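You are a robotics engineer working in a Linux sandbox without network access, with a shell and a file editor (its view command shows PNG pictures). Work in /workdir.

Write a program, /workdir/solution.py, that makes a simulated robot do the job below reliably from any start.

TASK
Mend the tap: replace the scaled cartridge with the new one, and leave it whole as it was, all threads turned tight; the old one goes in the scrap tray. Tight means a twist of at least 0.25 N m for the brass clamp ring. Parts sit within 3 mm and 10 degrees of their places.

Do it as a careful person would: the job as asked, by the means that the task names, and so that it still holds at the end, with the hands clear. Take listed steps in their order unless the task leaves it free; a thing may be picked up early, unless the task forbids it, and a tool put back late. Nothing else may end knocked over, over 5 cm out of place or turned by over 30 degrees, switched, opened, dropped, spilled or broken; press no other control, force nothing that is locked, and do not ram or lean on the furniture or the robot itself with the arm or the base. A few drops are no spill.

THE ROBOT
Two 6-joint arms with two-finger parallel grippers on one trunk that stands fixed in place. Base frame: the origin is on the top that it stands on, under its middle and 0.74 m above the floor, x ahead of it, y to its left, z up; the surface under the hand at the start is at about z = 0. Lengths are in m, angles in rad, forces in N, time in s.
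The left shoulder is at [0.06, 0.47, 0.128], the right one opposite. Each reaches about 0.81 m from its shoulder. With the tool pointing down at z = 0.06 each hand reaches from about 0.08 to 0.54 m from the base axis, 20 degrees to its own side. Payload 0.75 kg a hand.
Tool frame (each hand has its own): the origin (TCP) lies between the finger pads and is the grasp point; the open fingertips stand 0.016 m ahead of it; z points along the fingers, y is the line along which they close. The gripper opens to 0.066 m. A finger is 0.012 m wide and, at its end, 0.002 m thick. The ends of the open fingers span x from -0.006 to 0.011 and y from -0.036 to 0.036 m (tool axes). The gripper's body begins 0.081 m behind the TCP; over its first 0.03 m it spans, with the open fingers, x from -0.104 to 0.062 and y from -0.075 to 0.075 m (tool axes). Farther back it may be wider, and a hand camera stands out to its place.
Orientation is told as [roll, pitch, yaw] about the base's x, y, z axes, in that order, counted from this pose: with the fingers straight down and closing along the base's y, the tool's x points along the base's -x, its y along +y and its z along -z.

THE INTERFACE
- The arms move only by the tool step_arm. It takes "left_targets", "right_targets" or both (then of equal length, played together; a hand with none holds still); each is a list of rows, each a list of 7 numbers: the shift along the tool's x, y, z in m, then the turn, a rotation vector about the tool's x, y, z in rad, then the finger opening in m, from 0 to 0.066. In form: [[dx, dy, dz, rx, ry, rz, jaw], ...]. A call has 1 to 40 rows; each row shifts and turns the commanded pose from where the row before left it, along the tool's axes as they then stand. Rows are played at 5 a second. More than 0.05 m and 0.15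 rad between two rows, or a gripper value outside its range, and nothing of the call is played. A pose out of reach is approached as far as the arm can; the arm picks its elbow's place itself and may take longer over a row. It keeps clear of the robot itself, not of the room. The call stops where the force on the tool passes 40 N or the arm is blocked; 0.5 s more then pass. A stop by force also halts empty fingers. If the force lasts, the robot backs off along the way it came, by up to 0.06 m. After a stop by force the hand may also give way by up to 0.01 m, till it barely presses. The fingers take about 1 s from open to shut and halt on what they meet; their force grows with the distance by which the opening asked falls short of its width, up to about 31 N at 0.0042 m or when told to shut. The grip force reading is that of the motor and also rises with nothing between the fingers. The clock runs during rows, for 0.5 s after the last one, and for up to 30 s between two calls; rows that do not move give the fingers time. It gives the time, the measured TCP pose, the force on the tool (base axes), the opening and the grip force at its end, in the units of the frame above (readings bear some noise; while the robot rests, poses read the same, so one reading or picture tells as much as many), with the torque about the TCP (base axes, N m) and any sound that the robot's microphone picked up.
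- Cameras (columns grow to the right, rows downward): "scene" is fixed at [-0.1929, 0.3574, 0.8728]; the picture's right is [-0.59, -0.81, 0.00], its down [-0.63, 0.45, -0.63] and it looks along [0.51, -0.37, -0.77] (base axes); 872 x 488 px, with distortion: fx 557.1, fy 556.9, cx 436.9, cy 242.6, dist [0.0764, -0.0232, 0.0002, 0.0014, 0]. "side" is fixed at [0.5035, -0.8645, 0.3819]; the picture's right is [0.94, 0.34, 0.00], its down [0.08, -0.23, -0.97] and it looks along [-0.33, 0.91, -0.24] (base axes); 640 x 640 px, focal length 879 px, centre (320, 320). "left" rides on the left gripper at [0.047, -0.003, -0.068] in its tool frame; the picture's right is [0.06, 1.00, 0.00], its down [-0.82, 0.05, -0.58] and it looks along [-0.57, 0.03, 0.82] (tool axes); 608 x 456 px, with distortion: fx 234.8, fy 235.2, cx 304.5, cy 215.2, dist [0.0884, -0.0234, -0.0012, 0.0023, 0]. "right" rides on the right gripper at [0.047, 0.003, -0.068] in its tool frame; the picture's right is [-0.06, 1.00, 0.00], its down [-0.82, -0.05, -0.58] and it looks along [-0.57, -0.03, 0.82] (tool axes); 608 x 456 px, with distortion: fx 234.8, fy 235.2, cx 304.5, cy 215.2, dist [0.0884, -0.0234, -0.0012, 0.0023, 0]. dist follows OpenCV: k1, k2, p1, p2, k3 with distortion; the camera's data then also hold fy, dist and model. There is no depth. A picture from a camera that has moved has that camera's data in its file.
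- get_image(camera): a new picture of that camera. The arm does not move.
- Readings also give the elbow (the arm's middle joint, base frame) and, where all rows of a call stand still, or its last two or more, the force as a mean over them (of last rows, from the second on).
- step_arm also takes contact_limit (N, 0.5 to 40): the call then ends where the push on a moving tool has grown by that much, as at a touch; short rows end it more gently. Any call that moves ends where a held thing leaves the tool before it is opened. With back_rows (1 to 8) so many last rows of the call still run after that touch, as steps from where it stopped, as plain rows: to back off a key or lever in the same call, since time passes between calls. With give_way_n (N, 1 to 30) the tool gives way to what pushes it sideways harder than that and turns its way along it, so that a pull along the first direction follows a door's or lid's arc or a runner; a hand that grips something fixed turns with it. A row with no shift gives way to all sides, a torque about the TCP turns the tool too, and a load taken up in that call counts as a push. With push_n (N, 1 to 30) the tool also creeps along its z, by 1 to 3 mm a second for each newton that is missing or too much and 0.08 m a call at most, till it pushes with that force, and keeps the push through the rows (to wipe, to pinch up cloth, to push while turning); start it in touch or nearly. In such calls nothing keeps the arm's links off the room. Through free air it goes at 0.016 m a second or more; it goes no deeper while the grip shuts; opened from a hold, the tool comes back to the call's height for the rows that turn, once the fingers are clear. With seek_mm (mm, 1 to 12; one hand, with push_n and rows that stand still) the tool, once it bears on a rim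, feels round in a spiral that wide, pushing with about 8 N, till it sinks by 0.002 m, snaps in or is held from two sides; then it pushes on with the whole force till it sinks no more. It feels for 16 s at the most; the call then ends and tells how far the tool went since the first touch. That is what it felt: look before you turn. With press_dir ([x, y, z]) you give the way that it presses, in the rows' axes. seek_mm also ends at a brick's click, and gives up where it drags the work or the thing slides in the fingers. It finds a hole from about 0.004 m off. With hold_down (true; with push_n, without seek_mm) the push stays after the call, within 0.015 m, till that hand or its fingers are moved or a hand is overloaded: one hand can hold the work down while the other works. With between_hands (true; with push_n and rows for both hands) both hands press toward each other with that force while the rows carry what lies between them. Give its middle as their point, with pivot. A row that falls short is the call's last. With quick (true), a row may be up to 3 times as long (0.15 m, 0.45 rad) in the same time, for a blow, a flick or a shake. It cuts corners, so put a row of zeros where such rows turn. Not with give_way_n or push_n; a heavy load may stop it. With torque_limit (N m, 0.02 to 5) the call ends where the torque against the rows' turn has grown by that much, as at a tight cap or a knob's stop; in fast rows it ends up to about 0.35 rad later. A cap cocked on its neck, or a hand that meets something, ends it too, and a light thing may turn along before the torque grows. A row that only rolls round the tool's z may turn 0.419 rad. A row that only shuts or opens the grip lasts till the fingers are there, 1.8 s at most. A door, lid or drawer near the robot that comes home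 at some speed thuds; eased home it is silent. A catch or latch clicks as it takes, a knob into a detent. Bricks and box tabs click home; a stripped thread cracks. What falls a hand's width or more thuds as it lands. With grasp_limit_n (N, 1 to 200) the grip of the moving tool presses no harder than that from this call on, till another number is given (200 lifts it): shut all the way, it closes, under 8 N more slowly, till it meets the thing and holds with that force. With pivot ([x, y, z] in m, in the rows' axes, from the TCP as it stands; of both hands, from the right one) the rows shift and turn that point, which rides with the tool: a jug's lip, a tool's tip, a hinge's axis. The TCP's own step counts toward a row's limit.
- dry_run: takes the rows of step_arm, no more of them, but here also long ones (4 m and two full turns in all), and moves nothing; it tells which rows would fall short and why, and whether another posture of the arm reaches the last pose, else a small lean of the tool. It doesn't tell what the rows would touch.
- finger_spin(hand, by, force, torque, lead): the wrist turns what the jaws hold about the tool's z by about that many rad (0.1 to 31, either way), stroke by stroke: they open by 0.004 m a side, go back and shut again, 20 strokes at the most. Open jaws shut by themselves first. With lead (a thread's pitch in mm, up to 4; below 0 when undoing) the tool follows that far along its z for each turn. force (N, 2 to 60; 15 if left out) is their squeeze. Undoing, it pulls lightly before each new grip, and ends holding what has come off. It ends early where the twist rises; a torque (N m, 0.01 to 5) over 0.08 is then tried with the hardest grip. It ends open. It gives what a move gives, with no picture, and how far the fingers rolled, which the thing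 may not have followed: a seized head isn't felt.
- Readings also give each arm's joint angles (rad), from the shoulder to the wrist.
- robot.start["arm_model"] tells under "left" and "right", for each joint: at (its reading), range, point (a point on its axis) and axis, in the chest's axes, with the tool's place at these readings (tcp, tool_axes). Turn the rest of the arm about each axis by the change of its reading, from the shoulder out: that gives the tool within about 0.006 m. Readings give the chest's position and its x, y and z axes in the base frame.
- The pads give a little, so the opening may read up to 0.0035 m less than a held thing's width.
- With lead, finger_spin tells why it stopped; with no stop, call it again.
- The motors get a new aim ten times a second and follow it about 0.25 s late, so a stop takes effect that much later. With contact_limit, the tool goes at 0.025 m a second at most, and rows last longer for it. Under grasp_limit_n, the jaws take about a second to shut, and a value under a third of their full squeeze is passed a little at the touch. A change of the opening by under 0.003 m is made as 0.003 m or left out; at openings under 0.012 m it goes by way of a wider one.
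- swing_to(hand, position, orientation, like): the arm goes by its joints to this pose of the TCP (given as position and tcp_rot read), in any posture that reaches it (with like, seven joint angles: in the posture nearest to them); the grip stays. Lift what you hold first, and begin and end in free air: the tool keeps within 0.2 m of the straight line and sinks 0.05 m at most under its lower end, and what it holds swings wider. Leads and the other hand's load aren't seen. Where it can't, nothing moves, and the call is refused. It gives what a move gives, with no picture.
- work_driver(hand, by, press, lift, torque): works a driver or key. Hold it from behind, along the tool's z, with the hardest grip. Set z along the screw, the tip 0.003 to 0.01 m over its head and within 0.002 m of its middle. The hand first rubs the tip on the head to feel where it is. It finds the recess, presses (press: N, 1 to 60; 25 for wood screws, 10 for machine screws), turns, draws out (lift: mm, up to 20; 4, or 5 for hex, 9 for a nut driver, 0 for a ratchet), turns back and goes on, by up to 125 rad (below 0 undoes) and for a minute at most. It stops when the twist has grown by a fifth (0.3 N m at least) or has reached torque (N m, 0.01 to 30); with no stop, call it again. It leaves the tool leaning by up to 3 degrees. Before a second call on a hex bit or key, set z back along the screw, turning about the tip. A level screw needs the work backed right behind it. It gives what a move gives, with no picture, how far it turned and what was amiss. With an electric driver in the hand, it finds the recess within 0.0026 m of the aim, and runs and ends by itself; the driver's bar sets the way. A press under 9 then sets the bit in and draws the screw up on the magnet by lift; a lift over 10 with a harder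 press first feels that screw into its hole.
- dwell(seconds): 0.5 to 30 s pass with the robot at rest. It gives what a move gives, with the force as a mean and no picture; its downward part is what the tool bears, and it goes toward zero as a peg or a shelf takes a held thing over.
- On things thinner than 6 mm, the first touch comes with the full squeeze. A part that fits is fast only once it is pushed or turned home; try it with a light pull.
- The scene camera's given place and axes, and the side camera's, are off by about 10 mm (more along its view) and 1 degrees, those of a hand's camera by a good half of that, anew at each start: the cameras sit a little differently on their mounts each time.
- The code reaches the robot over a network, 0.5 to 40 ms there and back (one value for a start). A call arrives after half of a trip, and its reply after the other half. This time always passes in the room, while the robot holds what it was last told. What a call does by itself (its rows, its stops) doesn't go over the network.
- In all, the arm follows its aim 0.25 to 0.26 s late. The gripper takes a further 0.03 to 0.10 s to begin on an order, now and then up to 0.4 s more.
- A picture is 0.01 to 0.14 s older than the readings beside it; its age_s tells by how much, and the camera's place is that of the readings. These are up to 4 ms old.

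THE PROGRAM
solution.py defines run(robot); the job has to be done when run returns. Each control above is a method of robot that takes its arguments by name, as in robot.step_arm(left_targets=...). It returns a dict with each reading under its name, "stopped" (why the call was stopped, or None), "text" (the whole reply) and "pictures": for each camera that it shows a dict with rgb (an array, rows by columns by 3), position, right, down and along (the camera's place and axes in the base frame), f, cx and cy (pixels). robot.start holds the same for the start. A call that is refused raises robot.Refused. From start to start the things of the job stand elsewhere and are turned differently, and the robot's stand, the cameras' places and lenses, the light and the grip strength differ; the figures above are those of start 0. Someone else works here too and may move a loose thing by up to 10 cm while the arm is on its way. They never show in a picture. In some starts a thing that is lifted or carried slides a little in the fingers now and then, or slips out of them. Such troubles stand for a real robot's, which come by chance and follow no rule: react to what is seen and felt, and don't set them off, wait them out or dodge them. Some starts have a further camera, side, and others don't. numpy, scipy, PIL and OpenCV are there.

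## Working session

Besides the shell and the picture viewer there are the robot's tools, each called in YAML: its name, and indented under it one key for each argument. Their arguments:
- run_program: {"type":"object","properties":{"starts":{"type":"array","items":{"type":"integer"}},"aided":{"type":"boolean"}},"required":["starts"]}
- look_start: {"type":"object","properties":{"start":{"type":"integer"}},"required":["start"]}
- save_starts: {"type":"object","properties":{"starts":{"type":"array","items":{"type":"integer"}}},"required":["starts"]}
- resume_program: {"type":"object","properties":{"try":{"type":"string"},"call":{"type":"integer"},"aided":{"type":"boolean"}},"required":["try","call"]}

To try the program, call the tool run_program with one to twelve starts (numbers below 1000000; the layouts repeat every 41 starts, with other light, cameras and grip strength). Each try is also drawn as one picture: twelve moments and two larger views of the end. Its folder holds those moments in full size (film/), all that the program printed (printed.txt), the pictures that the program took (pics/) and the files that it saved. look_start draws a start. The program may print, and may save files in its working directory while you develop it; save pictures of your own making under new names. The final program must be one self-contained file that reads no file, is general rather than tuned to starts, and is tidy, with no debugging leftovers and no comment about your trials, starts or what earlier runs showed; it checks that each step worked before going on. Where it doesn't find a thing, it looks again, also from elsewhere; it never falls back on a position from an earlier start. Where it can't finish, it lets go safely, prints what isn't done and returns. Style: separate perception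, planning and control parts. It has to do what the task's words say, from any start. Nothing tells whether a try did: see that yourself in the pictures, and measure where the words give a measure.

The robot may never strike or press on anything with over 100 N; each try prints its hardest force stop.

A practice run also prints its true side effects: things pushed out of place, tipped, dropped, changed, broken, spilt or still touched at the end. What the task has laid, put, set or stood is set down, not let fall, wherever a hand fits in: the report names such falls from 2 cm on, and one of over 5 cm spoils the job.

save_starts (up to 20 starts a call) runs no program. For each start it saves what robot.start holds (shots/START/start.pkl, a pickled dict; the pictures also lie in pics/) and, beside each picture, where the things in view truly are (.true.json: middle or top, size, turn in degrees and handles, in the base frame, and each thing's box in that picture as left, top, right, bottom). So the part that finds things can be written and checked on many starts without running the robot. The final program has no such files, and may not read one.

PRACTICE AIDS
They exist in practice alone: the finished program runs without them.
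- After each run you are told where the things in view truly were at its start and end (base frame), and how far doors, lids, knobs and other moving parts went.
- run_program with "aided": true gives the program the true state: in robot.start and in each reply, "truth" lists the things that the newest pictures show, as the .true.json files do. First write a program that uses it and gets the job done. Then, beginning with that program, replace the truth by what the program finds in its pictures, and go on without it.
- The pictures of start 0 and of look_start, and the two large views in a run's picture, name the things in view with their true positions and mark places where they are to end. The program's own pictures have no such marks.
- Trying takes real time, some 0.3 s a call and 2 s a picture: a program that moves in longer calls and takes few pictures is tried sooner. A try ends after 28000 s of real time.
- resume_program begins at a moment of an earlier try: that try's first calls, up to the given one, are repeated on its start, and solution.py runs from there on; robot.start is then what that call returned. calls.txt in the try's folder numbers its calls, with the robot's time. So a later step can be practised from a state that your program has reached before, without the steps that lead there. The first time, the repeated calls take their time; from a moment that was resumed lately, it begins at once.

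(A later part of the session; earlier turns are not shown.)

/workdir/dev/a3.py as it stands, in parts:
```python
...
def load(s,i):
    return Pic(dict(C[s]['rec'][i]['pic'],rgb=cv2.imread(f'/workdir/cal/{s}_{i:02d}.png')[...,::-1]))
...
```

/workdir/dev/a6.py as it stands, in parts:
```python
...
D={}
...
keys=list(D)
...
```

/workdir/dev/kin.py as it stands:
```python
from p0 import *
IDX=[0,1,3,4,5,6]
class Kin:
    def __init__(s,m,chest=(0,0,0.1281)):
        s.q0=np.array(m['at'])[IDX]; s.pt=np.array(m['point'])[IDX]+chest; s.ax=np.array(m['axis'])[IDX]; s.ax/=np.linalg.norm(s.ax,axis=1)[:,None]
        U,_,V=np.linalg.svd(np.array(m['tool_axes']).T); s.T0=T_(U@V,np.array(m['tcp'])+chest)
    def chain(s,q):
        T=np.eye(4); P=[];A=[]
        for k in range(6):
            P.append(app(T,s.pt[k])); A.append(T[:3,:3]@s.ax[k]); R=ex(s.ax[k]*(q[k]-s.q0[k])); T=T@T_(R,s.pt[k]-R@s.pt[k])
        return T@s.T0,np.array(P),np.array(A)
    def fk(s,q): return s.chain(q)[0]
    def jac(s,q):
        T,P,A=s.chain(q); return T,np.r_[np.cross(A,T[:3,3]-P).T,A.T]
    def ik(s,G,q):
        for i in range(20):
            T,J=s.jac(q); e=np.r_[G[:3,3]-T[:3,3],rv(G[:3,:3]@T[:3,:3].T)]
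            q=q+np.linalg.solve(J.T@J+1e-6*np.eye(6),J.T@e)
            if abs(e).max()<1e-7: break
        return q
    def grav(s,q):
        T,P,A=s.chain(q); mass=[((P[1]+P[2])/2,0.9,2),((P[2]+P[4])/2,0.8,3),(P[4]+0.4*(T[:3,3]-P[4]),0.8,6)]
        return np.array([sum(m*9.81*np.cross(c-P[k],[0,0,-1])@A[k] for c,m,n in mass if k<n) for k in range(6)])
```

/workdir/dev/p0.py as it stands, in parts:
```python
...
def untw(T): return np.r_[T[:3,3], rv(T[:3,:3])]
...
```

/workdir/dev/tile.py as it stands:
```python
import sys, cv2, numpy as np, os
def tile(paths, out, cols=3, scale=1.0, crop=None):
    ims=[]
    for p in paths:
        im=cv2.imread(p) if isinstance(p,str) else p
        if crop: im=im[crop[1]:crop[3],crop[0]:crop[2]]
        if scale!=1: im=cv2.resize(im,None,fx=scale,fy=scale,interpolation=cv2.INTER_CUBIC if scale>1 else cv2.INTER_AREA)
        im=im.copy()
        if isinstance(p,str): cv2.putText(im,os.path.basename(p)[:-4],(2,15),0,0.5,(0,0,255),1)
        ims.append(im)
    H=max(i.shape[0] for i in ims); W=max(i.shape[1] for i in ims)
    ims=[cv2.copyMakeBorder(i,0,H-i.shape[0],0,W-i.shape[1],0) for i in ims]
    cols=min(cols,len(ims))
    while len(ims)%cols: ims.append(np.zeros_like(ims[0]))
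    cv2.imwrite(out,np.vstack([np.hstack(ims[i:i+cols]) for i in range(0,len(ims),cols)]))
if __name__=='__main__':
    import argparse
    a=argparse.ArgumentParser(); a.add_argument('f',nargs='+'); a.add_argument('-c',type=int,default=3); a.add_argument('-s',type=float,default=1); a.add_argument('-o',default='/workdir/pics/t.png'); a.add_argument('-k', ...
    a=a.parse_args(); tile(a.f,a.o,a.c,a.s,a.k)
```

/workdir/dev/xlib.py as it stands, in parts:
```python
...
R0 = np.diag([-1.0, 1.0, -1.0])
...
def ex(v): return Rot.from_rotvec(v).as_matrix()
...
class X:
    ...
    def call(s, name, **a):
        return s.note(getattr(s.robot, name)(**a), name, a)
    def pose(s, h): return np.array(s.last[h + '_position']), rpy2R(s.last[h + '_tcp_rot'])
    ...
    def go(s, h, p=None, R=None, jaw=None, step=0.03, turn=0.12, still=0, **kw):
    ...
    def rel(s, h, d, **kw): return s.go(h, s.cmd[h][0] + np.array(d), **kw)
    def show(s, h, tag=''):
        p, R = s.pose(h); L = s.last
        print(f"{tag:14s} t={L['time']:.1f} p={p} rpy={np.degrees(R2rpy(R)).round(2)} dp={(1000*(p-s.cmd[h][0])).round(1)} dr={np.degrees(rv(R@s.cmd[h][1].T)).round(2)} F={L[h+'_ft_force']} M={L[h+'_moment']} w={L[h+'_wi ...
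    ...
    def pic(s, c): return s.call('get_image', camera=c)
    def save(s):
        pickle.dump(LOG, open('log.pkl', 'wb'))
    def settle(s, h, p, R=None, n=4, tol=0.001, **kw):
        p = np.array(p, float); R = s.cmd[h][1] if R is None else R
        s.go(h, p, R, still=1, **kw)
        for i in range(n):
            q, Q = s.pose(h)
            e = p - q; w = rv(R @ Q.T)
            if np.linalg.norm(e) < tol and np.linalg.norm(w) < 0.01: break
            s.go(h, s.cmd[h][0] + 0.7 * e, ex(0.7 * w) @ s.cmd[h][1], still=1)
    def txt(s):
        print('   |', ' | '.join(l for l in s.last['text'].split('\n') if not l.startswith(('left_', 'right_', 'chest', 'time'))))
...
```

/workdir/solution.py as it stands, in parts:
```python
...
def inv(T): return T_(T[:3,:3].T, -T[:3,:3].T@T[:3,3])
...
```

run_program:
  starts: [1,8]
  aided: true

```text
start 1: the program ran to its end; ended at 93 s after 115 calls; force stops 0; side effects: none; picture: runs/012_start1/film.png
truly, at the start (base frame, m): spare basin tap middle [0.255, 0.03, 0.055], turned -47.0 degrees; new cartridge middle [0.302, 0.287, 0.042], turned 96.0 degrees; chrome dome middle [0.269, 0.043, 0.117], turned -47.0 degrees; chrome lever middle [0.24, 0.016, 0.15], turned -47.0 degrees; scrap top [0.287, -0.262, 0.004], turned -112.0 degrees; cartridge board middle [0.251, 0.252, 0.004], turned -116.0 degrees; scrap tray middle [0.287, -0.262, 0.018], turned -112.0 degrees; tap leaflet middle [0.528, 0.009, 0.133], turned -88.0 degrees
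truly, at the end (base frame, m): spare basin tap middle [0.255, 0.03, 0.055], turned -47.0 degrees; new cartridge middle [0.302, 0.287, 0.042], turned 96.0 degrees; chrome dome middle [0.269, 0.043, 0.117], turned -47.0 degrees; chrome lever middle [0.24, 0.016, 0.15], turned -47.0 degrees; scrap top [0.287, -0.262, 0.004], turned -112.0 degrees; cartridge board middle [0.251, 0.252, 0.004], turned -116.0 degrees; tap leaflet middle [0.528, 0.009, 0.133], turned -88.0 degrees; scrap tray middle [0.287, -0.262, 0.018], turned -112.0 degrees
.46 -0.06/0.28 
joint 3      [ 0.15  0.67 -0.28 -0.23 -0.21 -0.21] lag [-0.12 -0.28  0.28  0.52 -0.   -0.15] dp [ 1.4 -0.8 -0.7] [3.8, -9.7, 5.9]
0.29/0.53 0.63/0.48 0.92/0.50 1.32/0.39 1.32/0.09 0.92/0.20 0.92/-0.10 0.40/0.11 0.00/0.21 0.00/-0.09 -0.40/0.02 -0.80/0.11 -1.26/0.27 -0.97/0.29 -0.97/0.59 -0.68/0.60 -0.28/0.49 0.01/0.51 
joint 4      [ 0.15  0.69 -0.33 -0.22  0.16 -0.33] lag [-0.12 -0.3   0.32  0.51 -0.37 -0.03] dp [ 0.9  0.2 -0.6] [1.0, -1.2, 2.5]
-0.06/-0.02 0.48/-0.26 0.49/0.04 1.16/-0.34 1.20/-0.67 0.53/-0.30 0.27/-0.34 -0.01/-0.36 -0.37/-0.30 -0.49/-0.48 -0.73/-0.54 -1.25/-0.32 -1.41/-0.46 -1.41/-0.17 -1.29/0.01 -1.30/0.32 -0.75/0.08 -0.75/0.38 
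end          [ 0.16  0.63 -0.09 -0.   -0.6  -0.3 ] lag [-0.13 -0.25  0.09  0.29  0.38 -0.06] dp [ 0.9 -1.8 -1.4] [1.8, -2.2, 0.5]
down         [ 0.14  0.59  0.54 -0.   -1.19 -0.31] lag [-0.11 -0.25  0.28  0.29  0.19 -0.04] dp [ 1.  -1.7 -0.4] [4.3, -8.9, 5.8]
down         [ 0.14  0.63  1.25  0.   -1.82 -0.31] lag [-0.11 -0.31  0.38  0.29  0.05 -0.04] dp [ 1.  -1.6 -0.4] [3.6, -7.8, 5.9]
down         [ 0.16  0.69  1.76 -0.05 -2.16 -0.29] lag [-0.13 -0.39  0.66  0.34 -0.39 -0.07] dp [ 0.8 -1.2  0.5] [4.5, -8.6, 5.8]
down         [ 0.14  0.65  2.58  0.   -3.17 -0.31] lag [-0.11 -0.36  0.62  0.29 -0.15 -0.05] dp [ 1.1 -1.8  0.5] [3.7, -7.7, 6.8]
down         [ 0.12  0.73  3.32  0.01 -3.76 -0.32] lag [-0.09 -0.44  0.64  0.28 -0.32 -0.04] dp [ 1.  -1.4  0. ] [3.4, -7.7, 7.2]
up           [ 0.12  0.62  3.49  0.01 -3.66 -0.32] lag [-0.09 -0.34 -0.3   0.28  0.34 -0.04] dp [ 0.5 -0.4 -4.1] [-0.9, 2.8, -3.5]
up           [ 0.14  0.65  3.07  0.01 -2.98 -0.3 ] lag [-0.11 -0.36 -0.65  0.28  0.43 -0.05] dp [ 0.   0.3 -6.1] [-4.1, 8.0, -7.6]
up           [ 0.17  0.61  2.19  0.02 -2.06 -0.28] lag [-0.14 -0.3  -0.56  0.28  0.28 -0.08] dp [-0.3  0.4 -5.2] [-4.9, 9.0, -8.5]
up           [ 0.15  0.62  1.39  0.01 -1.33 -0.3 ] lag [-0.12 -0.28 -0.57  0.28  0.33 -0.05] dp [-0.1  0.3 -5.1] [-4.8, 9.8, -7.5]
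up           [ 0.15  0.58  0.46  0.01 -0.47 -0.3 ] lag [-0.12 -0.19 -0.47  0.28  0.25 -0.05] dp [-0.1  0.3 -3.9] [-4.8, 10.5, -7.7]
up           [ 0.16  0.6  -0.32  0.01  0.17 -0.3 ] lag [-0.13 -0.16 -0.53  0.28  0.4  -0.05] dp [ 0. -0. -4.] [-5.4, 10.9, -9.2]
slow down    [ 0.13  0.61  3.    0.01 -3.32 -0.31] lag [-0.1  -0.32  0.19  0.28  0.   -0.04] dp [ 0.7 -0.9 -1.4] [4.6, -9.6, 6.0]
slow up      [ 0.23  0.79 -1.98 -0.09  2.56 -0.37] lag [-0.2  -0.16 -1.07  0.38  0.01  0.01] dp [-1.4  2.5 -6.7] [-8.8, 20.4, -15.2]

start 8: the program ran to its end; ended at 93 s after 115 calls; force stops 0; side effects: none; picture: runs/012_start8/film.png
truly, at the start (base frame, m): spare basin tap middle [0.306, -0.019, 0.055], turned -38.0 degrees; new cartridge middle [0.349, 0.225, 0.042], turned -112.0 degrees; chrome dome middle [0.318, -0.003, 0.117], turned -38.0 degrees; chrome lever middle [0.294, -0.034, 0.15], turned -38.0 degrees; scrap top [0.301, -0.346, 0.004], turned -58.0 degrees; tap leaflet middle [0.559, -0.036, 0.133], turned -86.0 degrees; scrap tray middle [0.301, -0.346, 0.018], turned -58.0 degrees; cartridge board middle [0.337, 0.284, 0.004], turned -108.0 degrees; blue shorts middle [0.539, -0.399, 0.033], its own corners (two of the hem, then the upper outer ends) [[0.493, -0.389, 0.001], [0.502, -0.519, 0.001], [0.607, -0.517, 0.006], [0.632, -0.369, 0.002]], the middle of its top edge [0.559, -0.475, 0.001], 18% lying open
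truly, at the end (base frame, m): spare basin tap middle [0.306, -0.019, 0.055], turned -38.0 degrees; new cartridge middle [0.349, 0.225, 0.042], turned -112.0 degrees; chrome dome middle [0.318, -0.003, 0.117], turned -38.0 degrees; chrome lever middle [0.294, -0.034, 0.15], turned -38.0 degrees; scrap top [0.301, -0.346, 0.004], turned -58.0 degrees; cartridge board middle [0.337, 0.284, 0.004], turned -108.0 degrees; tap leaflet middle [0.559, -0.036, 0.133], turned -86.0 degrees; scrap tray middle [0.301, -0.346, 0.018], turned -58.0 degrees; blue shorts middle [0.539, -0.399, 0.033], its own corners (two of the hem, then the upper outer ends) [[0.493, -0.389, 0.001], [0.502, -0.519, 0.001], [0.607, -0.517, 0.006], [0.632, -0.369, 0.002]], the middle of its top edge [0.559, -0.475, 0.001], 18% lying open
0.53 
joint 3      [ 0.09 -1.34  0.59 -0.03 -0.57 -0.26] lag [-0.04  0.34  0.53  0.02 -0.06 -0.15] dp [ 0.2 -0.9  5.3] [-2.5, 6.6, -0.9]
0.00/0.31 0.29/0.32 0.58/0.33 1.04/0.18 1.04/-0.12 0.58/0.04 0.58/-0.26 0.18/-0.16 -0.22/-0.06 -0.51/-0.07 -0.63/-0.26 -1.08/-0.10 -1.43/-0.06 -1.31/0.13 -1.20/0.31 -0.85/0.27 -0.51/0.22 -0.51/0.53 
joint 4      [ 0.39 -1.15  0.95 -0.54 -0.7  -0.1 ] lag [-0.33  0.15  0.16  0.53  0.08 -0.31] dp [-0.4 -0.8  2. ] [1.7, -1.3, 3.1]
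0.23/0.14 0.21/0.46 0.49/0.49 1.16/0.12 1.16/-0.19 0.98/-0.31 0.50/-0.13 0.29/-0.22 0.15/-0.37 -0.20/-0.33 -0.44/-0.38 -0.70/-0.43 -1.03/-0.39 -1.02/-0.10 -1.04/0.22 -0.81/0.28 -0.51/0.28 -0.25/0.33 
end          [ 0.19 -1.1   1.03 -0.14 -0.96 -0.22] lag [-0.14  0.1   0.08  0.13  0.33 -0.19] dp [ 0.  -1.4  1.2] [-1.4, 2.0, -1.9]
down         [ 0.2  -1.2   1.62 -0.14 -1.34 -0.21] lag [-0.15  0.15  0.31  0.12 -0.07 -0.2 ] dp [-0.4 -0.8  2.8] [4.0, -8.1, 7.1]
down         [ 0.17 -1.07  2.15 -0.08 -1.88 -0.29] lag [-0.12 -0.    0.6   0.06 -0.31 -0.11] dp [-0.2 -1.1  3.1] [3.9, -7.8, 7.1]
down         [ 0.16 -1.18  2.92 -0.14 -2.65 -0.3 ] lag [-0.11  0.09  0.62  0.12 -0.31 -0.11] dp [ 0.  -1.   3.9] [3.1, -8.1, 6.7]
down         [ 0.16 -1.13  3.71 -0.13 -3.38 -0.3 ] lag [-0.11  0.03  0.6   0.12 -0.35 -0.11] dp [ 0.  -0.9  3.4] [3.8, -8.3, 6.2]
down         [ 0.16 -1.16  4.54 -0.13 -4.18 -0.29] lag [-0.11  0.07  0.53  0.12 -0.31 -0.11] dp [-0.1 -0.8  3.3] [3.3, -8.1, 7.3]
up           [ 0.16 -1.16  4.58 -0.13 -4.21 -0.29] lag [-0.11  0.07 -0.27  0.12  0.49 -0.11] dp [-0.1 -0.8 -0.9] [-2.6, 3.9, -2.6]
up           [ 0.17 -1.09  4.1  -0.13 -3.41 -0.23] lag [-0.12 -0.   -0.57  0.11  0.45 -0.17] dp [-0.6  0.1 -3. ] [-4.7, 11.4, -8.6]
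up           [ 0.16 -1.12  3.44 -0.13 -2.72 -0.25] lag [-0.11  0.04 -0.69  0.11  0.53 -0.16] dp [-0.6  0.3 -3.3] [-6.5, 11.1, -9.1]
up           [ 0.16 -1.08  2.64 -0.13 -1.96 -0.24] lag [-0.11  0.03 -0.7   0.11  0.55 -0.17] dp [-0.6  0.2 -3.4] [-6.4, 12.0, -8.8]
up           [ 0.16 -1.14  1.81 -0.13 -1.18 -0.25] lag [-0.11  0.14 -0.7   0.11  0.56 -0.16] dp [-0.6  0.3 -2.6] [-6.9, 12.1, -8.6]
up           [ 0.15 -1.07  0.54 -0.13 -0.16 -0.26] lag [-0.1   0.12 -0.28  0.12  0.32 -0.15] dp [-0.3 -0.2 -0.5] [-7.3, 13.4, -9.6]
slow down    [ 0.13 -1.09  4.03 -0.13 -3.57 -0.27] lag [-0.08 -0.01  0.29  0.12 -0.16 -0.14] dp [ 0.  -0.5  1.4] [4.5, -9.3, 5.8]
slow up      [ 0.17 -1.05 -1.35 -0.13  1.71 -0.25] lag [-0.11  0.29 -0.58  0.12  0.46 -0.16] dp [-0.7  0.4 -0.8] [-6.9, 14.7, -9.2]
```

```bash
cd /workdir; head -17 runs/012_start1/printed.txt | cut -c1-230;  head -17 runs/012_start8/printed.txt | cut -c1-230
```

```text
start        [64.   14.46 71.92 -0.29 93.49  1.32] lag [ 0.03  0.39 -0.    0.29 -0.22 -0.35] dp [0.5 1.8 2.9] [4.6, -7.8, 7.0]
dwell        [ 0.07  0.02  0.12 -0.06 -0.08  0.01] lag [-0.04  0.36 -0.12  0.35 -0.13 -0.36] dp [0.2 1.7 2.1] [2.4, -5.7, 4.9]
still        [ 0.08  0.01  0.17 -0.06 -0.13  0.02] lag [-0.05  0.37 -0.18  0.35 -0.09 -0.37] dp [0.1 1.7 1.9] [0.6, -0.1, 1.3]
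roll 0.01    [ 0.12  0.09  0.08 -0.05  0.    0.06] lag [-0.09  0.3  -0.09  0.34 -0.22  0.16] dp [-0.2  1.6  1.8] [1.5, -2.0, 2.6]
roll -0.01   [ 0.09  0.08  0.11  0.   -0.02 -0.19] lag [-0.06  0.3  -0.11  0.29 -0.2  -0.16] dp [-0.2  1.6  1.7] [-0.9, 5.0, -1.4]
roll 0.05    [ 0.1   0.01  0.22 -0.   -0.16  2.45] lag [-0.07  0.38 -0.22  0.29 -0.06  0.06] dp [-0.2  1.6  1.7] [-2.4, 5.7, -2.5]
roll -0.05   [ 0.09  0.03  0.19  0.   -0.16  0.2 ] lag [-0.06  0.36 -0.19  0.29 -0.06 -0.56] dp [-0.1  1.5  1.7] [-2.2, 5.0, -0.5]
roll 0.2     [ 0.09  0.07  0.13 -0.   -0.09 10.52] lag [-0.07  0.32 -0.13  0.3  -0.13  0.58] dp [-0.1  1.5  1.7] [-0.2, 2.7, 0.6]
roll -0.2    [ 0.1   0.06  0.14 -0.   -0.26  0.44] lag [-0.07  0.33 -0.15  0.29  0.04 -0.79] dp [0.1 1.  1.7] [-0.2, -0.8, 2.4]
roll 0.4     [ 0.1   0.08  0.14 -0.09 -0.26 21.92] lag [-0.07  0.31 -0.14  0.4   0.03  0.64] dp [0.4 1.1 1.6] [0.7, 2.7, -0.3]
roll -0.4    [ 0.14  0.12  0.08 -0.11 -0.02  0.65] lag [-0.11  0.27 -0.08  0.4  -0.2  -1.  ] dp [-0.1  1.5  1.6] [-3.9, 8.7, -4.0]
joint 0      [ 0.14  0.12  0.08 -0.11 -0.02  0.65] lag [-0.11  0.27 -0.08  0.4  -0.2  -1.  ] dp [-0.1  1.5  1.6] [-3.9, 8.7, -4.0]
0.13/0.06 0.51/-0.02 0.82/-0.03 1.12/-0.03 1.11/-0.32 0.71/-0.22 0.48/-0.29 0.27/-0.38 0.00/-0.41 -0.32/-0.39 -0.64/-0.37 -0.86/-0.45 -1.16/-0.45 -1.16/-0.15 -0.90/-0.11 -0.63/-0.08 -0.24/-0.17 -0.08/-0.03 
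joint 1      [ 0.06  0.21 -0.04 -0.11 -0.17 -0.11] lag [-0.03  0.17  0.04  0.41 -0.05 -0.24] dp [0.9 0.8 1.5] [1.9, -0.7, 2.7]
0.03/0.59 0.35/0.72 0.91/0.62 1.13/0.84 1.27/0.26 1.27/-0.20 1.31/-0.69 1.27/-1.10 1.22/-1.49 1.22/-1.95 0.73/-1.91 -0.05/-1.57 -0.41/-1.67 -0.43/-1.19 -0.48/-0.70 -0.44/-0.29 -0.44/0.16 -0.42/0.59 
joint 2      [ 0.13 -0.2  -0.22  0.1  -0.09 -0.04] lag [-0.1   0.59  0.22  0.19 -0.12 -0.32] dp [-0.4  0.6  5.6] [-0.5, 3.0, 1.6]
0.05/0.47 0.09/0.73 0.46/0.66 1.20/0.22 1.15/-0.03 1.17/-0.35 0.74/-0.22 0.51/-0.29 -0.06/-0.02 -0.14/-0.24 -0.57/-0.11 -0.62/-0.36 -0.98/-0.30 -1.08/0.10 -1.05/0.37 -0.99/0.61 -0.54/0.46 -0.06/0.28 
start        [63.96 15.83 70.85  0.01 93.88  1.35] lag [ 0.05 -1.    1.11 -0.01 -0.63 -0.41] dp [ 1.6 -2.5 -1.8] [6.7, -11.8, 6.8]
dwell        [ 0.03 -0.06  0.18  0.   -0.07 -0.08] lag [ 0.02 -0.94  0.93 -0.01 -0.56 -0.32] dp [ 1.2 -2.2 -2.3] [4.4, -9.0, 4.8]
still        [ 0.03 -0.11  0.34  0.   -0.17 -0.08] lag [ 0.02 -0.89  0.77 -0.01 -0.46 -0.32] dp [ 1.1 -2.  -2.7] [4.8, -8.5, 4.4]
roll 0.01    [ 0.02 -0.06  0.47 -0.   -0.41 -0.1 ] lag [ 0.03 -0.94  0.64 -0.01 -0.22  0.26] dp [ 1.4 -2.4 -3.8] [7.4, -14.2, 7.0]
roll -0.01   [ 0.04 -0.1   0.72  0.   -0.56 -0.07] lag [ 0.01 -0.9   0.4  -0.01 -0.06 -0.34] dp [ 1.1 -2.2 -4.8] [7.9, -15.3, 7.2]
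roll 0.05    [ 0.08 -0.02  0.7  -0.08 -0.44  2.31] lag [-0.03 -0.98  0.42  0.07 -0.18  0.15] dp [ 1.  -2.  -5.3] [8.0, -15.0, 7.4]
roll -0.05   [ 0.05 -0.07  0.78  0.   -0.53 -0.06] lag [-0.   -0.93  0.33 -0.02 -0.09 -0.35] dp [ 0.9 -2.  -5.3] [2.4, -6.2, 0.8]
roll 0.2     [ 0.07 -0.16  0.89 -0.05 -0.65 10.84] lag [-0.02 -0.84  0.23  0.05  0.02  0.21] dp [ 0.9 -1.9 -5.2] [3.2, -5.4, -0.1]
roll -0.2    [ 0.05 -0.13  0.83  0.   -0.58 -0.18] lag [ 0.   -0.87  0.28 -0.01 -0.05 -0.23] dp [ 0.9 -1.9 -5.1] [2.7, -5.0, 1.7]
roll 0.4     [ 0.07 -0.13  0.81 -0.03 -0.55 21.95] lag [-0.02 -0.88  0.32  0.04 -0.08  0.56] dp [ 0.9 -1.9 -5. ] [3.0, -6.1, 1.1]
roll -0.4    [ 0.05 -0.13  0.81  0.   -0.56 -0.01] lag [ 0.   -0.87  0.3  -0.02 -0.07 -0.4 ] dp [ 0.9 -1.9 -5. ] [6.3, -13.0, 3.9]
joint 0      [ 0.05 -0.13  0.81  0.   -0.56 -0.01] lag [ 0.   -0.87  0.3  -0.02 -0.07 -0.4 ] dp [ 0.9 -1.9 -5. ] [6.3, -13.0, 3.9]
0.07/0.23 0.40/0.20 0.74/0.16 1.01/0.20 1.01/-0.10 0.72/-0.12 0.49/-0.18 0.17/-0.17 -0.17/-0.13 -0.47/-0.12 -0.77/-0.13 -1.08/-0.12 -1.38/-0.12 -1.38/0.19 -1.15/0.25 -0.83/0.24 -0.61/0.31 -0.18/0.18 
joint 1      [-0.13 -0.35  1.24 -0.   -0.78 -0.36] lag [ 0.18 -0.65 -0.13 -0.01  0.15 -0.05] dp [ 1.7 -0.4 -5.6] [0.2, 1.6, -4.1]
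-0.08/-0.11 -0.08/0.34 -0.03/0.73 0.49/0.66 0.58/0.12 0.50/-0.25 0.50/-0.70 0.57/-1.22 0.42/-1.52 -0.08/-1.47 -0.15/-1.85 -0.80/-1.65 -1.48/-1.42 -1.55/-0.90 -1.53/-0.46 -1.50/-0.04 -1.48/0.38 -1.18/0.53 
joint 2      [ 0.09 -1.53  0.98 -0.03 -0.65 -0.25] lag [-0.04  0.53  0.13  0.01  0.03 -0.16] dp [-0.4  0.2  4.7] [-5.0, 10.9, -4.0]
0.06/0.37 0.34/0.39 0.83/0.21 1.30/0.04 1.30/-0.27 0.82/-0.09 0.79/-0.36 0.54/-0.41 0.15/-0.31 -0.11/-0.36 -0.28/-0.48 -0.67/-0.39 -0.98/-0.38 -1.21/0.15 -1.22/0.45 -0.70/0.23 -0.66/0.49 -0.39/0.53 
```

```bash
cd /workdir; tail -5 runs/010_start0/calls.txt | cut -c1-200; cat > dev/e9.py <<'E'
def run(robot):
    x = X(robot); h = 'left'; x.jaw[h] = 0.0
    x.cmd[h] = (x.cmd[h][0] - np.array([0.0013, -0.0014, 0.0115]), ex(-np.radians([1.97, 0.66, -0.25])) @ x.cmd[h][1])
    R = Rot.from_euler('xyz', [0.3, 0, 18.3], degrees=True).as_matrix() @ R0
    P = np.array([0.2523, 0.1095, 0.0]); Z = np.array([0, 0, 1.])
    def tr(): 
        x.pic('side'); a, b = x.truth['scaled cartridge'], x.truth['spare basin tap']
        print('      cart', a['centre'], a['yaw'], a['tilt'], a['foot_top_z'], 'tap', b['centre'], b['yaw'])
    for off, mode in (((0, 0), 'plain'), ((1.5, 0), 'plain'), ((0, -2.5), 'plain'), ((-3.5, 0), 'seek'), ((2, 2), 'push')):
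        print(off, mode)
        x.go(h, x.cmd[h][0] + (0.175 - x.pose(h)[0][2]) * Z, step=0.004)
        x.settle(h, P + np.r_[off, 0] / 1000 + 0.160 * Z, R, n=6, tol=0.0007); x.show(h, 'hover'); tr()
        if mode == 'plain':
            for i in range(4): x.rel(h, -0.005 * Z, step=0.002); x.show(h, 'down')
        elif mode == 'seek':
            x.call('step_arm', left_targets=[[0] * 7] * 10, push_n=8, seek_mm=5); x.txt(); x.show(h, 'seek')
            x.go(h, still=1); x.show(h, 'after')
            x.cmd[h] = x.pose(h)
        else:
            x.call('step_arm', left_targets=[[0] * 7] * 10, push_n=6); x.txt(); x.show(h, 'push')
            x.go(h, still=1); x.show(h, 'after')
        tr()
    x.save()
E
cat dev/xlib.py dev/e9.py > solution.py
```

```text
211 190.5 s step_arm
212 191.4 s step_arm
213 192.4 s step_arm
214 192.4 s get_image
215 192.4 s get_image
```

resume_program:
  try: "runs/010_start0"
  call: 215
  aided: true

```text
start 0: the program ran to its end; ended at 266 s after 62 calls; force stops 0; side effects: tp worn is still touched; picture: runs/013_start0/film.png
truly, at the start (base frame, m): spare basin tap middle [0.226, 0.099, 0.055], turned -75.0 degrees; new cartridge middle [0.302, 0.354, 0.042], turned -153.0 degrees; chrome dome middle [0.245, 0.105, 0.117], turned -75.0 degrees; chrome lever middle [0.207, 0.094, 0.15], turned -75.0 degrees; scrap top [0.244, -0.141, 0.004], turned -81.0 degrees; cartridge board middle [0.257, 0.362, 0.004], turned -61.0 degrees; tap leaflet middle [0.527, 0.162, 0.133], turned -81.0 degrees; blue shorts middle [0.539, -0.299, 0.033], its own corners (two of the hem, then the upper outer ends) [[0.493, -0.289, 0.001], [0.502, -0.419, 0.001], [0.607, -0.417, 0.006], [0.632, -0.269, 0.002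]], the middle of its top edge [0.559, -0.375, 0.001], 18% lying open
truly, at the end (base frame, m): spare basin tap middle [0.234, 0.106, 0.055], turned -70.0 degrees; new cartridge middle [0.302, 0.354, 0.042], turned -153.0 degrees; brass clamp ring middle [0.171, 0.337, 0.012], turned 13.0 degrees; chrome dome middle [0.163, 0.259, 0.019], turned -75.0 degrees; chrome lever middle [0.293, 0.219, 0.012], turned -90.0 degrees; scaled cartridge middle [0.257, 0.111, 0.14], turned -71.0 degrees; scrap top [0.244, -0.141, 0.004], turned -81.0 degrees; tap leaflet middle [0.527, 0.162, 0.133], turned -81.0 degrees; scrap tray middle [0.244, -0.141, 0.018], turned -81.0 degrees; cartridge board middle [0.258, 0.363, 0.004], turned -61.0 degrees; blue shorts middle [0.539, -0.299, 0.033], its own corners (two of the hem, then the upper outer ends) [[0.493, -0.289, 0.001], [0.502, -0.419, 0.001], [0.607, -0.417, 0.006], [0.632, -0.269, 0.002]], the middle of its top edge [0.559, -0.375, 0.001], 18% lying open
     t=225.5 p=[0.2525 0.1064 0.1574] rpy=[ 0.17  0.11 18.39] dp=[ 2.  -3.2 31.6] dr=[-0.45 -0.37 -0.45] F=[2.4, -4.5, 11.5] M=[0.29, 0.33, 0.02] w=0.0372 g=30.9 stop=None
down           t=226.6 p=[0.254  0.1072 0.1567] rpy=[-0.11 -0.17 18.39] dp=[ 3.5 -2.4 35.9] dr=[-0.63 -0.73 -0.45] F=[3.8, -6.9, 19.1] M=[0.48, 0.29, 0.01] w=0.0372 g=30.7 stop=None
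down           t=227.7 p=[0.2538 0.1076 0.1566] rpy=[-0.57 -0.29 18.39] dp=[ 3.3 -2.  40.8] dr=[-1.03 -0.98 -0.45] F=[1.8, -1.8, 23.6] M=[0.57, 0.35, 0.03] w=0.0373 g=31.1 stop=None
down           t=228.9 p=[0.254  0.1073 0.1562] rpy=[-1.2  -0.4  18.39] dp=[ 3.5 -2.3 45.4] dr=[-1.59 -1.29 -0.45] F=[2.3, -3.7, 29.5] M=[0.58, 0.19, -0.03] w=0.0371 g=30.9 stop=None
      cart [0.254, 0.108, 0.144] -71.0 3 [0.109, 0.178] tap [0.234, 0.106, 0.055] -70.0
(-3.5, 0) seek
hover          t=235.3 p=[0.2486 0.109  0.1603] rpy=[-0.   -0.11 18.33] dp=[ 3.  -3.5 14.7] dr=[ 1.26 -0.04 -0.43] F=[7.5, -13.5, 1.6] M=[0.3, 0.05, -0.05] w=0.0371 g=31.0 stop=None
      cart [0.249, 0.11, 0.148] -71.0 1 [0.113, 0.182] tap [0.234, 0.106, 0.055] -70.0
   | left joints allow a turn about the tool's z of: [4.363, -1.571] | the left tool went since the first touch: [0.0063, 0.0017, -0.0045]
seek           t=253.1 p=[0.2542 0.1113 0.1528] rpy=[-2.92 -1.09 19.77] dp=[ 8.6 -1.2  7.2] dr=[-1.17 -1.91  0.99] F=[12.2, -13.0, 10.6] M=[0.08, -0.17, 0.0] w=0.0371 g=31.2 stop=None
after          t=254.1 p=[0.2541 0.1113 0.1528] rpy=[-2.92 -1.09 19.77] dp=[ 8.5 -1.2  7.2] dr=[-1.17 -1.91  0.99] F=[13.4, -12.0, 11.2] M=[0.17, -0.14, -0.04] w=0.0371 g=30.8 stop=None
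      cart [0.255, 0.112, 0.142] -70.0 10 [0.105, 0.178] tap [0.234, 0.106, 0.055] -70.0
(2, 2) push
hover          t=262.4 p=[0.2565 0.1113 0.1597] rpy=[ 0.29 -0.34 18.51] dp=[-10.1   0.7  -9.6] dr=[ 1.62  1.66 -0.54] F=[3.4, -2.6, 2.9] M=[0.16, 0.07, -0.05] w=0.037 g=31.0 stop=None
      cart [0.257, 0.112, 0.149] -71.0 9 [0.112, 0.186] tap [0.234, 0.106, 0.055] -70.0
   | left joints allow a turn about the tool's z of: [4.363, -1.571]
push           t=265.0 p=[0.2561 0.1105 0.1506] rpy=[-0.69 -0.52 18.51] dp=[-10.5  -0.1 -18.7] dr=[ 0.75  1.18 -0.55] F=[1.4, -2.0, 5.4] M=[-0.09, -0.02, -0.02] w=0.037 g=30.9 stop=None
after          t=265.9 p=[0.2561 0.1105 0.1506] rpy=[-0.69 -0.52 18.51] dp=[-10.5  -0.1 -18.7] dr=[ 0.75  1.18 -0.55] F=[2.0, -1.7, 5.4] M=[-0.04, 0.03, -0.05] w=0.037 g=30.9 stop=None
      cart [0.257, 0.111, 0.14] -71.0 9 [0.103, 0.176] tap [0.234, 0.106, 0.055] -70.0
```

```bash
cd /workdir; head -22 runs/013_start0/printed.txt | cut -c1-200; python dev/tile.py $(ls runs/013_start0/pics/*side.png | tail -10) -c 5 -s 3 -k 345 240 465 370
```

```text
(0, 0) plain
hover          t=200.5 p=[0.2517 0.1093 0.1605] rpy=[ 0.17  0.11 18.33] dp=[ 0.4 -3.6 17.5] dr=[ 1.06  0.31 -0.46] F=[6.4, -12.5, 1.6] M=[0.22, 0.09, -0.04] w=0.0372 g=30.8 stop=None
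      cart [0.252, 0.11, 0.147] -71.0 3 [0.112, 0.183] tap [0.234, 0.106, 0.055] -70.0
down           t=201.7 p=[0.2524 0.1098 0.1571] rpy=[ 0.    0.11 18.39] dp=[ 1.1 -3.1 19.1] dr=[ 0.89  0.25 -0.41] F=[6.2, -11.9, 1.9] M=[0.29, 0.12, -0.01] w=0.0372 g=31.1 stop=None
down           t=202.8 p=[0.2524 0.1099 0.1551] rpy=[-0.11  0.   18.39] dp=[ 1.1 -3.  22.1] dr=[ 0.82  0.11 -0.41] F=[5.7, -8.8, 5.5] M=[0.28, 0.3, -0.02] w=0.0372 g=31.5 stop=None
down           t=203.9 p=[0.2522 0.1102 0.1549] rpy=[-0.4  -0.06 18.39] dp=[ 0.9 -2.7 26.9] dr=[ 0.57 -0.04 -0.4 ] F=[3.8, -7.6, 12.3] M=[0.33, 0.34, 0.0] w=0.0372 g=30.7 stop=None
down           t=205.1 p=[0.2523 0.1106 0.1546] rpy=[-0.92 -0.11 18.39] dp=[ 1.  -2.3 31.6] dr=[ 0.1  -0.26 -0.4 ] F=[1.1, -3.5, 15.9] M=[0.52, 0.31, 0.03] w=0.0373 g=31.6 stop=None
      cart [0.252, 0.112, 0.141] -71.0 4 [0.106, 0.177] tap [0.234, 0.106, 0.055] -70.0
(1.5, 0) plain
hover          t=211.5 p=[0.254  0.1091 0.1595] rpy=[ 0.29 -0.11 18.22] dp=[ 2.7 -2.6 27.7] dr=[-0.11 -0.62 -0.22] F=[1.6, -4.0, 4.4] M=[0.35, 0.03, 0.03] w=0.0372 g=31.2 stop=None
      cart [0.254, 0.11, 0.146] -71.0 3 [0.111, 0.182] tap [0.234, 0.106, 0.055] -70.0
down           t=212.7 p=[0.2541 0.1092 0.1564] rpy=[ 0.17 -0.11 18.22] dp=[ 2.8 -2.5 29.6] dr=[-0.21 -0.65 -0.22] F=[2.2, -3.0, 7.7] M=[0.36, -0.01, -0.01] w=0.0372 g=30.9 stop=None
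down           t=213.8 p=[0.2533 0.109  0.1559] rpy=[-0.29 -0.11 18.16] dp=[ 2.  -2.7 34.1] dr=[-0.65 -0.8  -0.28] F=[2.8, -4.7, 17.9] M=[0.45, 0.11, 0.01] w=0.0372 g=30.9 stop=None
down           t=215.0 p=[0.2529 0.1092 0.1557] rpy=[-0.92 -0.23 18.22] dp=[ 1.6 -2.5 38.9] dr=[-1.21 -1.1  -0.22] F=[1.6, -3.4, 22.8] M=[0.46, 0.1, 0.01] w=0.0372 g=30.6 stop=None
down           t=216.1 p=[0.2529 0.1094 0.1556] rpy=[-1.32 -0.17 18.11] dp=[ 1.6 -2.3 43.8] dr=[-1.61 -1.17 -0.33] F=[0.3, 0.5, 29.5] M=[0.66, 0.25, -0.01] w=0.0373 g=30.8 stop=None
      cart [0.253, 0.11, 0.142] -72.0 6 [0.106, 0.179] tap [0.234, 0.106, 0.055] -70.0
(0, -2.5) plain
hover          t=224.3 p=[0.2518 0.1072 0.1589] rpy=[ 0.4   0.11 18.28] dp=[ 1.3 -2.4 28.1] dr=[-0.24 -0.29 -0.56] F=[0.1, -1.7, 5.3] M=[0.24, 0.25, -0.01] w=0.0372 g=30.9 stop=None
      cart [0.252, 0.108, 0.146] -72.0 4 [0.11, 0.181] tap [0.234, 0.106, 0.055] -70.0
down           t=225.5 p=[0.2525 0.1064 0.1574] rpy=[ 0.17  0.11 18.39] dp=[ 2.  -3.2 31.6] dr=[-0.45 -0.37 -0.45] F=[2.4, -4.5, 11.5] M=[0.29, 0.33, 0.02] w=0.0372 g=30.9 stop=None
down           t=226.6 p=[0.254  0.1072 0.1567] rpy=[-0.11 -0.17 18.39] dp=[ 3.5 -2.4 35.9] dr=[-0.63 -0.73 -0.45] F=[3.8, -6.9, 19.1] M=[0.48, 0.29, 0.01] w=0.0372 g=30.7 stop=None
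down           t=227.7 p=[0.2538 0.1076 0.1566] rpy=[-0.57 -0.29 18.39] dp=[ 3.3 -2.  40.8] dr=[-1.03 -0.98 -0.45] F=[1.8, -1.8, 23.6] M=[0.57, 0.35, 0.03] w=0.0373 g=31.1 stop=None
```

View /workdir/pics/t.png

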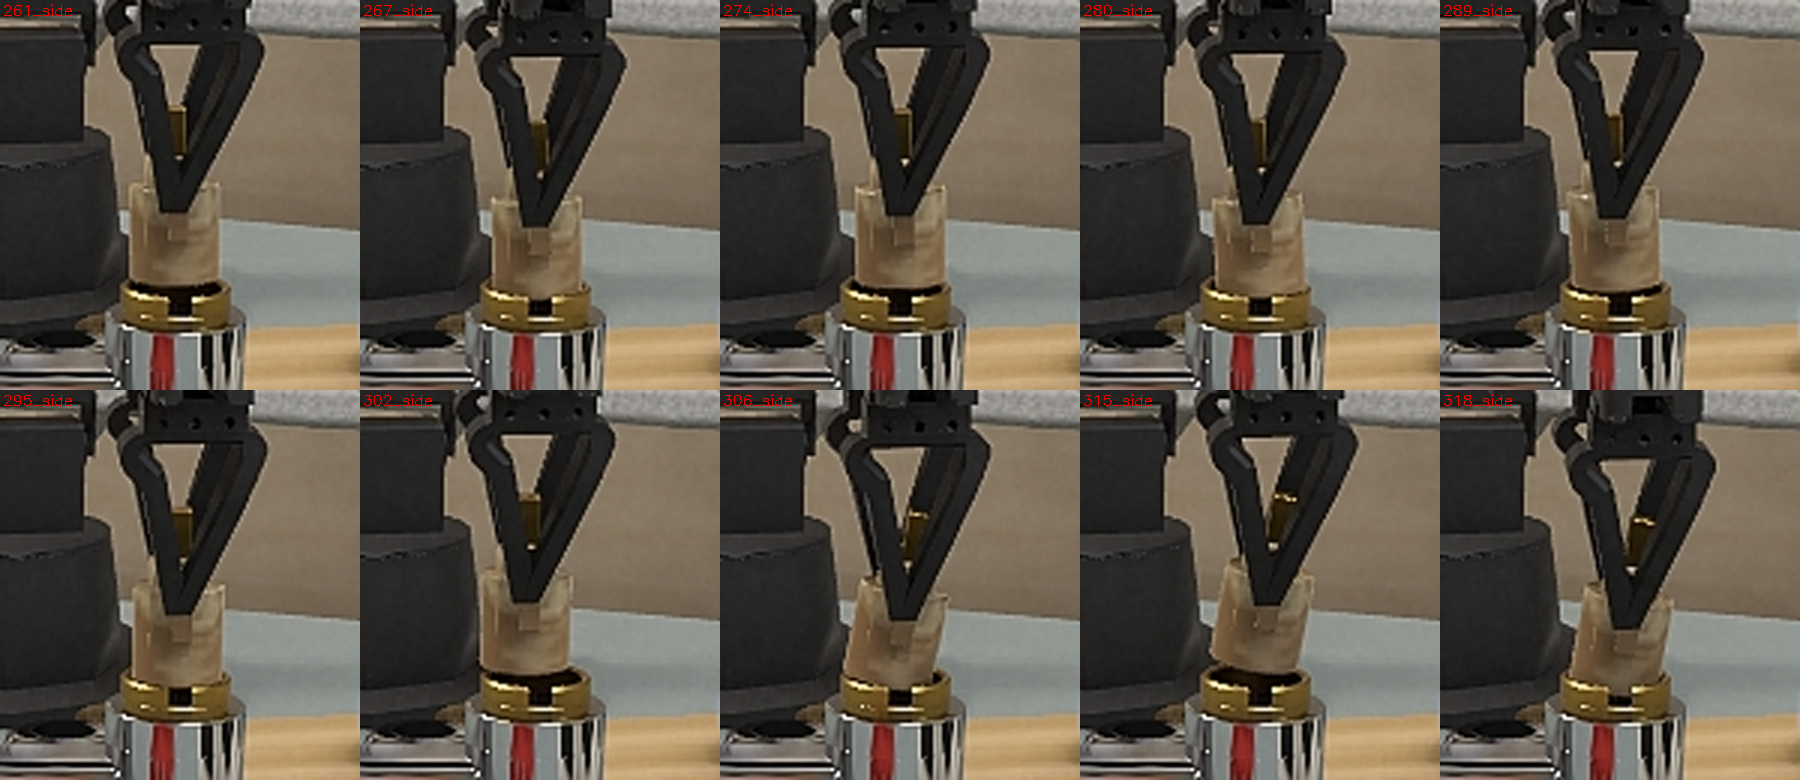

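```bash
cd /workdir; cat > dev/a9.py <<'E'
import sys; sys.path.insert(0,'/workdir/dev')
from a6 import *
import io,contextlib
sg=np.array([0.03,0.01,0.01,0.05,0.05,0.05])
e=C[1]['rec'][5]; print(e['pic'], e['q'])
for k in keys[:4]:
    K,h,L=D[k]; R=C[k[0]]['rec'][k[1]:k[1]+35]
    a=np.array([K.ik(e['Tr'],e['q'][IDX])-e['q'][IDX] for e in R]); b=np.array([untw(inv(NOM[h])@inv(e['Tr'])@e['Tc']) for e in R]); c=np.array([untw(inv(NOM[h])@inv(K.fk(e['q'][IDX]))@e['Tc']) for e in R])
    print(k,(a.mean(0)*1e3).round(1),(a.std(0)*1e3).round(1),'|',(b.mean(0)*1e3).round(1),(b.std(0)*1e3).round(2),'|',(c.std(0)*1e3).round(2))
for mode in ('Tr','q','Tc','all'):
    for k in keys:
        K,h,L=D[k]
        for o in L:
            e=C[k[0]]['rec'][o['i']]; q=e['q'][IDX]
            v=dict(q=q,Tr=K.ik(e['Tr'],q),Tc=K.ik(e['Tc']@inv(NOM[h]),q)); v['all']=(v['q']+v['Tr']+v['Tc'])/3; o['q']=v[mode]
    f=io.StringIO()
    with contextlib.redirect_stdout(f): run(lambda o:np.eye(6),sg)
    print(mode,f.getvalue().split('\n')[0])
E
python dev/a9.py
```

```text
{'position': array([0.2232, 0.043 , 0.2697]), 'right': array([ 0.0089,  1.    , -0.0027]), 'down': array([ 0.8145, -0.0057,  0.5802]), 'along': array([ 0.5802, -0.0074, -0.8145]), 'f': 234.8, 'cx': 304.5, 'cy': 215.2, 'fy': 235.2, 'dist': array([ 0.0884, -0.0234, -0.0012,  0.0023,  0.    ]), 'model': 'radial', 'age_s': 0.02} [ 1.117  0.417  0.     1.075 -0.005  1.644  1.045]
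(1, 0) [-0.1  0.4 -0.   0.2 -0.2  0.1] [0.7 1.  1.2 0.7 1.3 1.2] | [ 0.3  0.5  0.3 -1.  -1.1  0. ] [0.38 0.32 0.26 1.13 0.95 0.77] | [0.37 0.43 0.32 1.26 0.88 0.99]
(1, 35) [ 0.1  0.1  0.4 -0.1 -0.5  0.2] [0.9 0.7 1.  0.9 0.9 0.9] | [-0.  -0.4 -0.4 -1.1  1.7 -0.5] [0.35 0.34 0.32 1.09 0.92 0.66] | [0.42 0.41 0.37 1.14 1.   1.15]
(8, 0) [ 0.2  0.   0.8 -0.  -0.5 -0.1] [0.7 0.8 1.3 0.6 1.2 1.1] | [ 0.9  0.2  0.3 -2.1 -1.6  1.4] [0.67 0.44 0.3  0.8  0.76 0.66] | [0.61 0.47 0.28 0.85 0.7  0.68]
(8, 35) [-0.4  0.2 -0.3  0.2  0.2 -0.3] [0.6 0.9 1.3 0.8 1.1 1. ] | [-0.5 -0.6 -0.3 -1.2 -0.3 -0.8] [0.52 0.41 0.36 0.74 0.77 0.65] | [0.57 0.53 0.34 1.   0.67 0.9 ]
Tr cost 255.420519758802 gauge [-1.6  0.1  0.7 -0.7 -4.4 -0.6]
q cost 295.2551005676076 gauge [-1.7  0.1  0.6 -0.  -4.4 -0.7]
Tc cost 263.1647738660343 gauge [-1.5  0.1  1.3 -0.8 -2.6 -0.6]
all cost 250.2520105994705 gauge [-1.6  0.1  0.8 -0.7 -3.7 -0.6]
```

```bash
cd /workdir; python - <<'E'
import json,glob,numpy as np
for s in range(41):
    t={}
    for f in glob.glob(f'shots/{s}/pics/*.true.json'):
        for x in json.load(open(f))['things']: t[x['name']]=x
    c=t['new cartridge']; p=np.array(c['centre'][:2]); a=np.array(t['chrome dome']['centre'][:2]); L=t['tap leaflet']; y=np.radians(L['yaw']); u=np.array([np.cos(y),np.sin(y)]); n=np.array([-u[1],u[0]])
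    def dl(p):
        d=p-L['centre'][:2]; return np.hypot(max(0,abs(d@u)-0.21),max(0,-d@n-0.0965))
    tr=t['scrap']['top'][:2]
    print(s,'cart',p,'tilt',c['tilt'],'z',c['foot_top_z'][0],'leaf %.2f tap %.2f Lsh %.2f'%(dl(p),np.linalg.norm(p-a),np.linalg.norm(p-[0.06,0.47])),'| tap leaf %.2f L %.3f R %.3f'%(dl(a),np.linalg.norm(a-[0.06,0.47]),np.linalg.norm(a-[0.06,-0.47])),'tray L %.2f R %.2f'%(np.linalg.norm(np.array(tr)-[0.06,0.47]),np.linalg.norm(np.array(tr)-[0.06,-0.47])))
E
```

```text
0 cart [0.302 0.354] tilt 0 z 0.008 leaf 0.10 tap 0.26 Lsh 0.27 | tap leaf 0.19 L 0.409 R 0.604 tray L 0.64 R 0.38
1 cart [0.302 0.287] tilt 0 z 0.008 leaf 0.14 tap 0.25 Lsh 0.30 | tap leaf 0.16 L 0.475 R 0.554 tray L 0.77 R 0.31
2 cart [0.3   0.222] tilt 0 z 0.008 leaf 0.13 tap 0.20 Lsh 0.35 | tap leaf 0.24 L 0.456 R 0.531 tray L 0.79 R 0.31
3 cart [0.151 0.339] tilt 90 z -0.004 leaf 0.28 tap 0.31 Lsh 0.16 | tap leaf 0.20 L 0.464 R 0.541 tray L 0.77 R 0.33
4 cart [0.209 0.283] tilt 0 z 0.0 leaf 0.18 tap 0.25 Lsh 0.24 | tap leaf 0.20 L 0.479 R 0.541 tray L 0.74 R 0.33
5 cart [0.148 0.183] tilt 90 z -0.007 leaf 0.30 tap 0.18 Lsh 0.30 | tap leaf 0.21 L 0.483 R 0.498 tray L 0.69 R 0.33Traceback (most recent call last):
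  File "<stdin>", line 6, in <module>
KeyError: 'tap leaflet'
```

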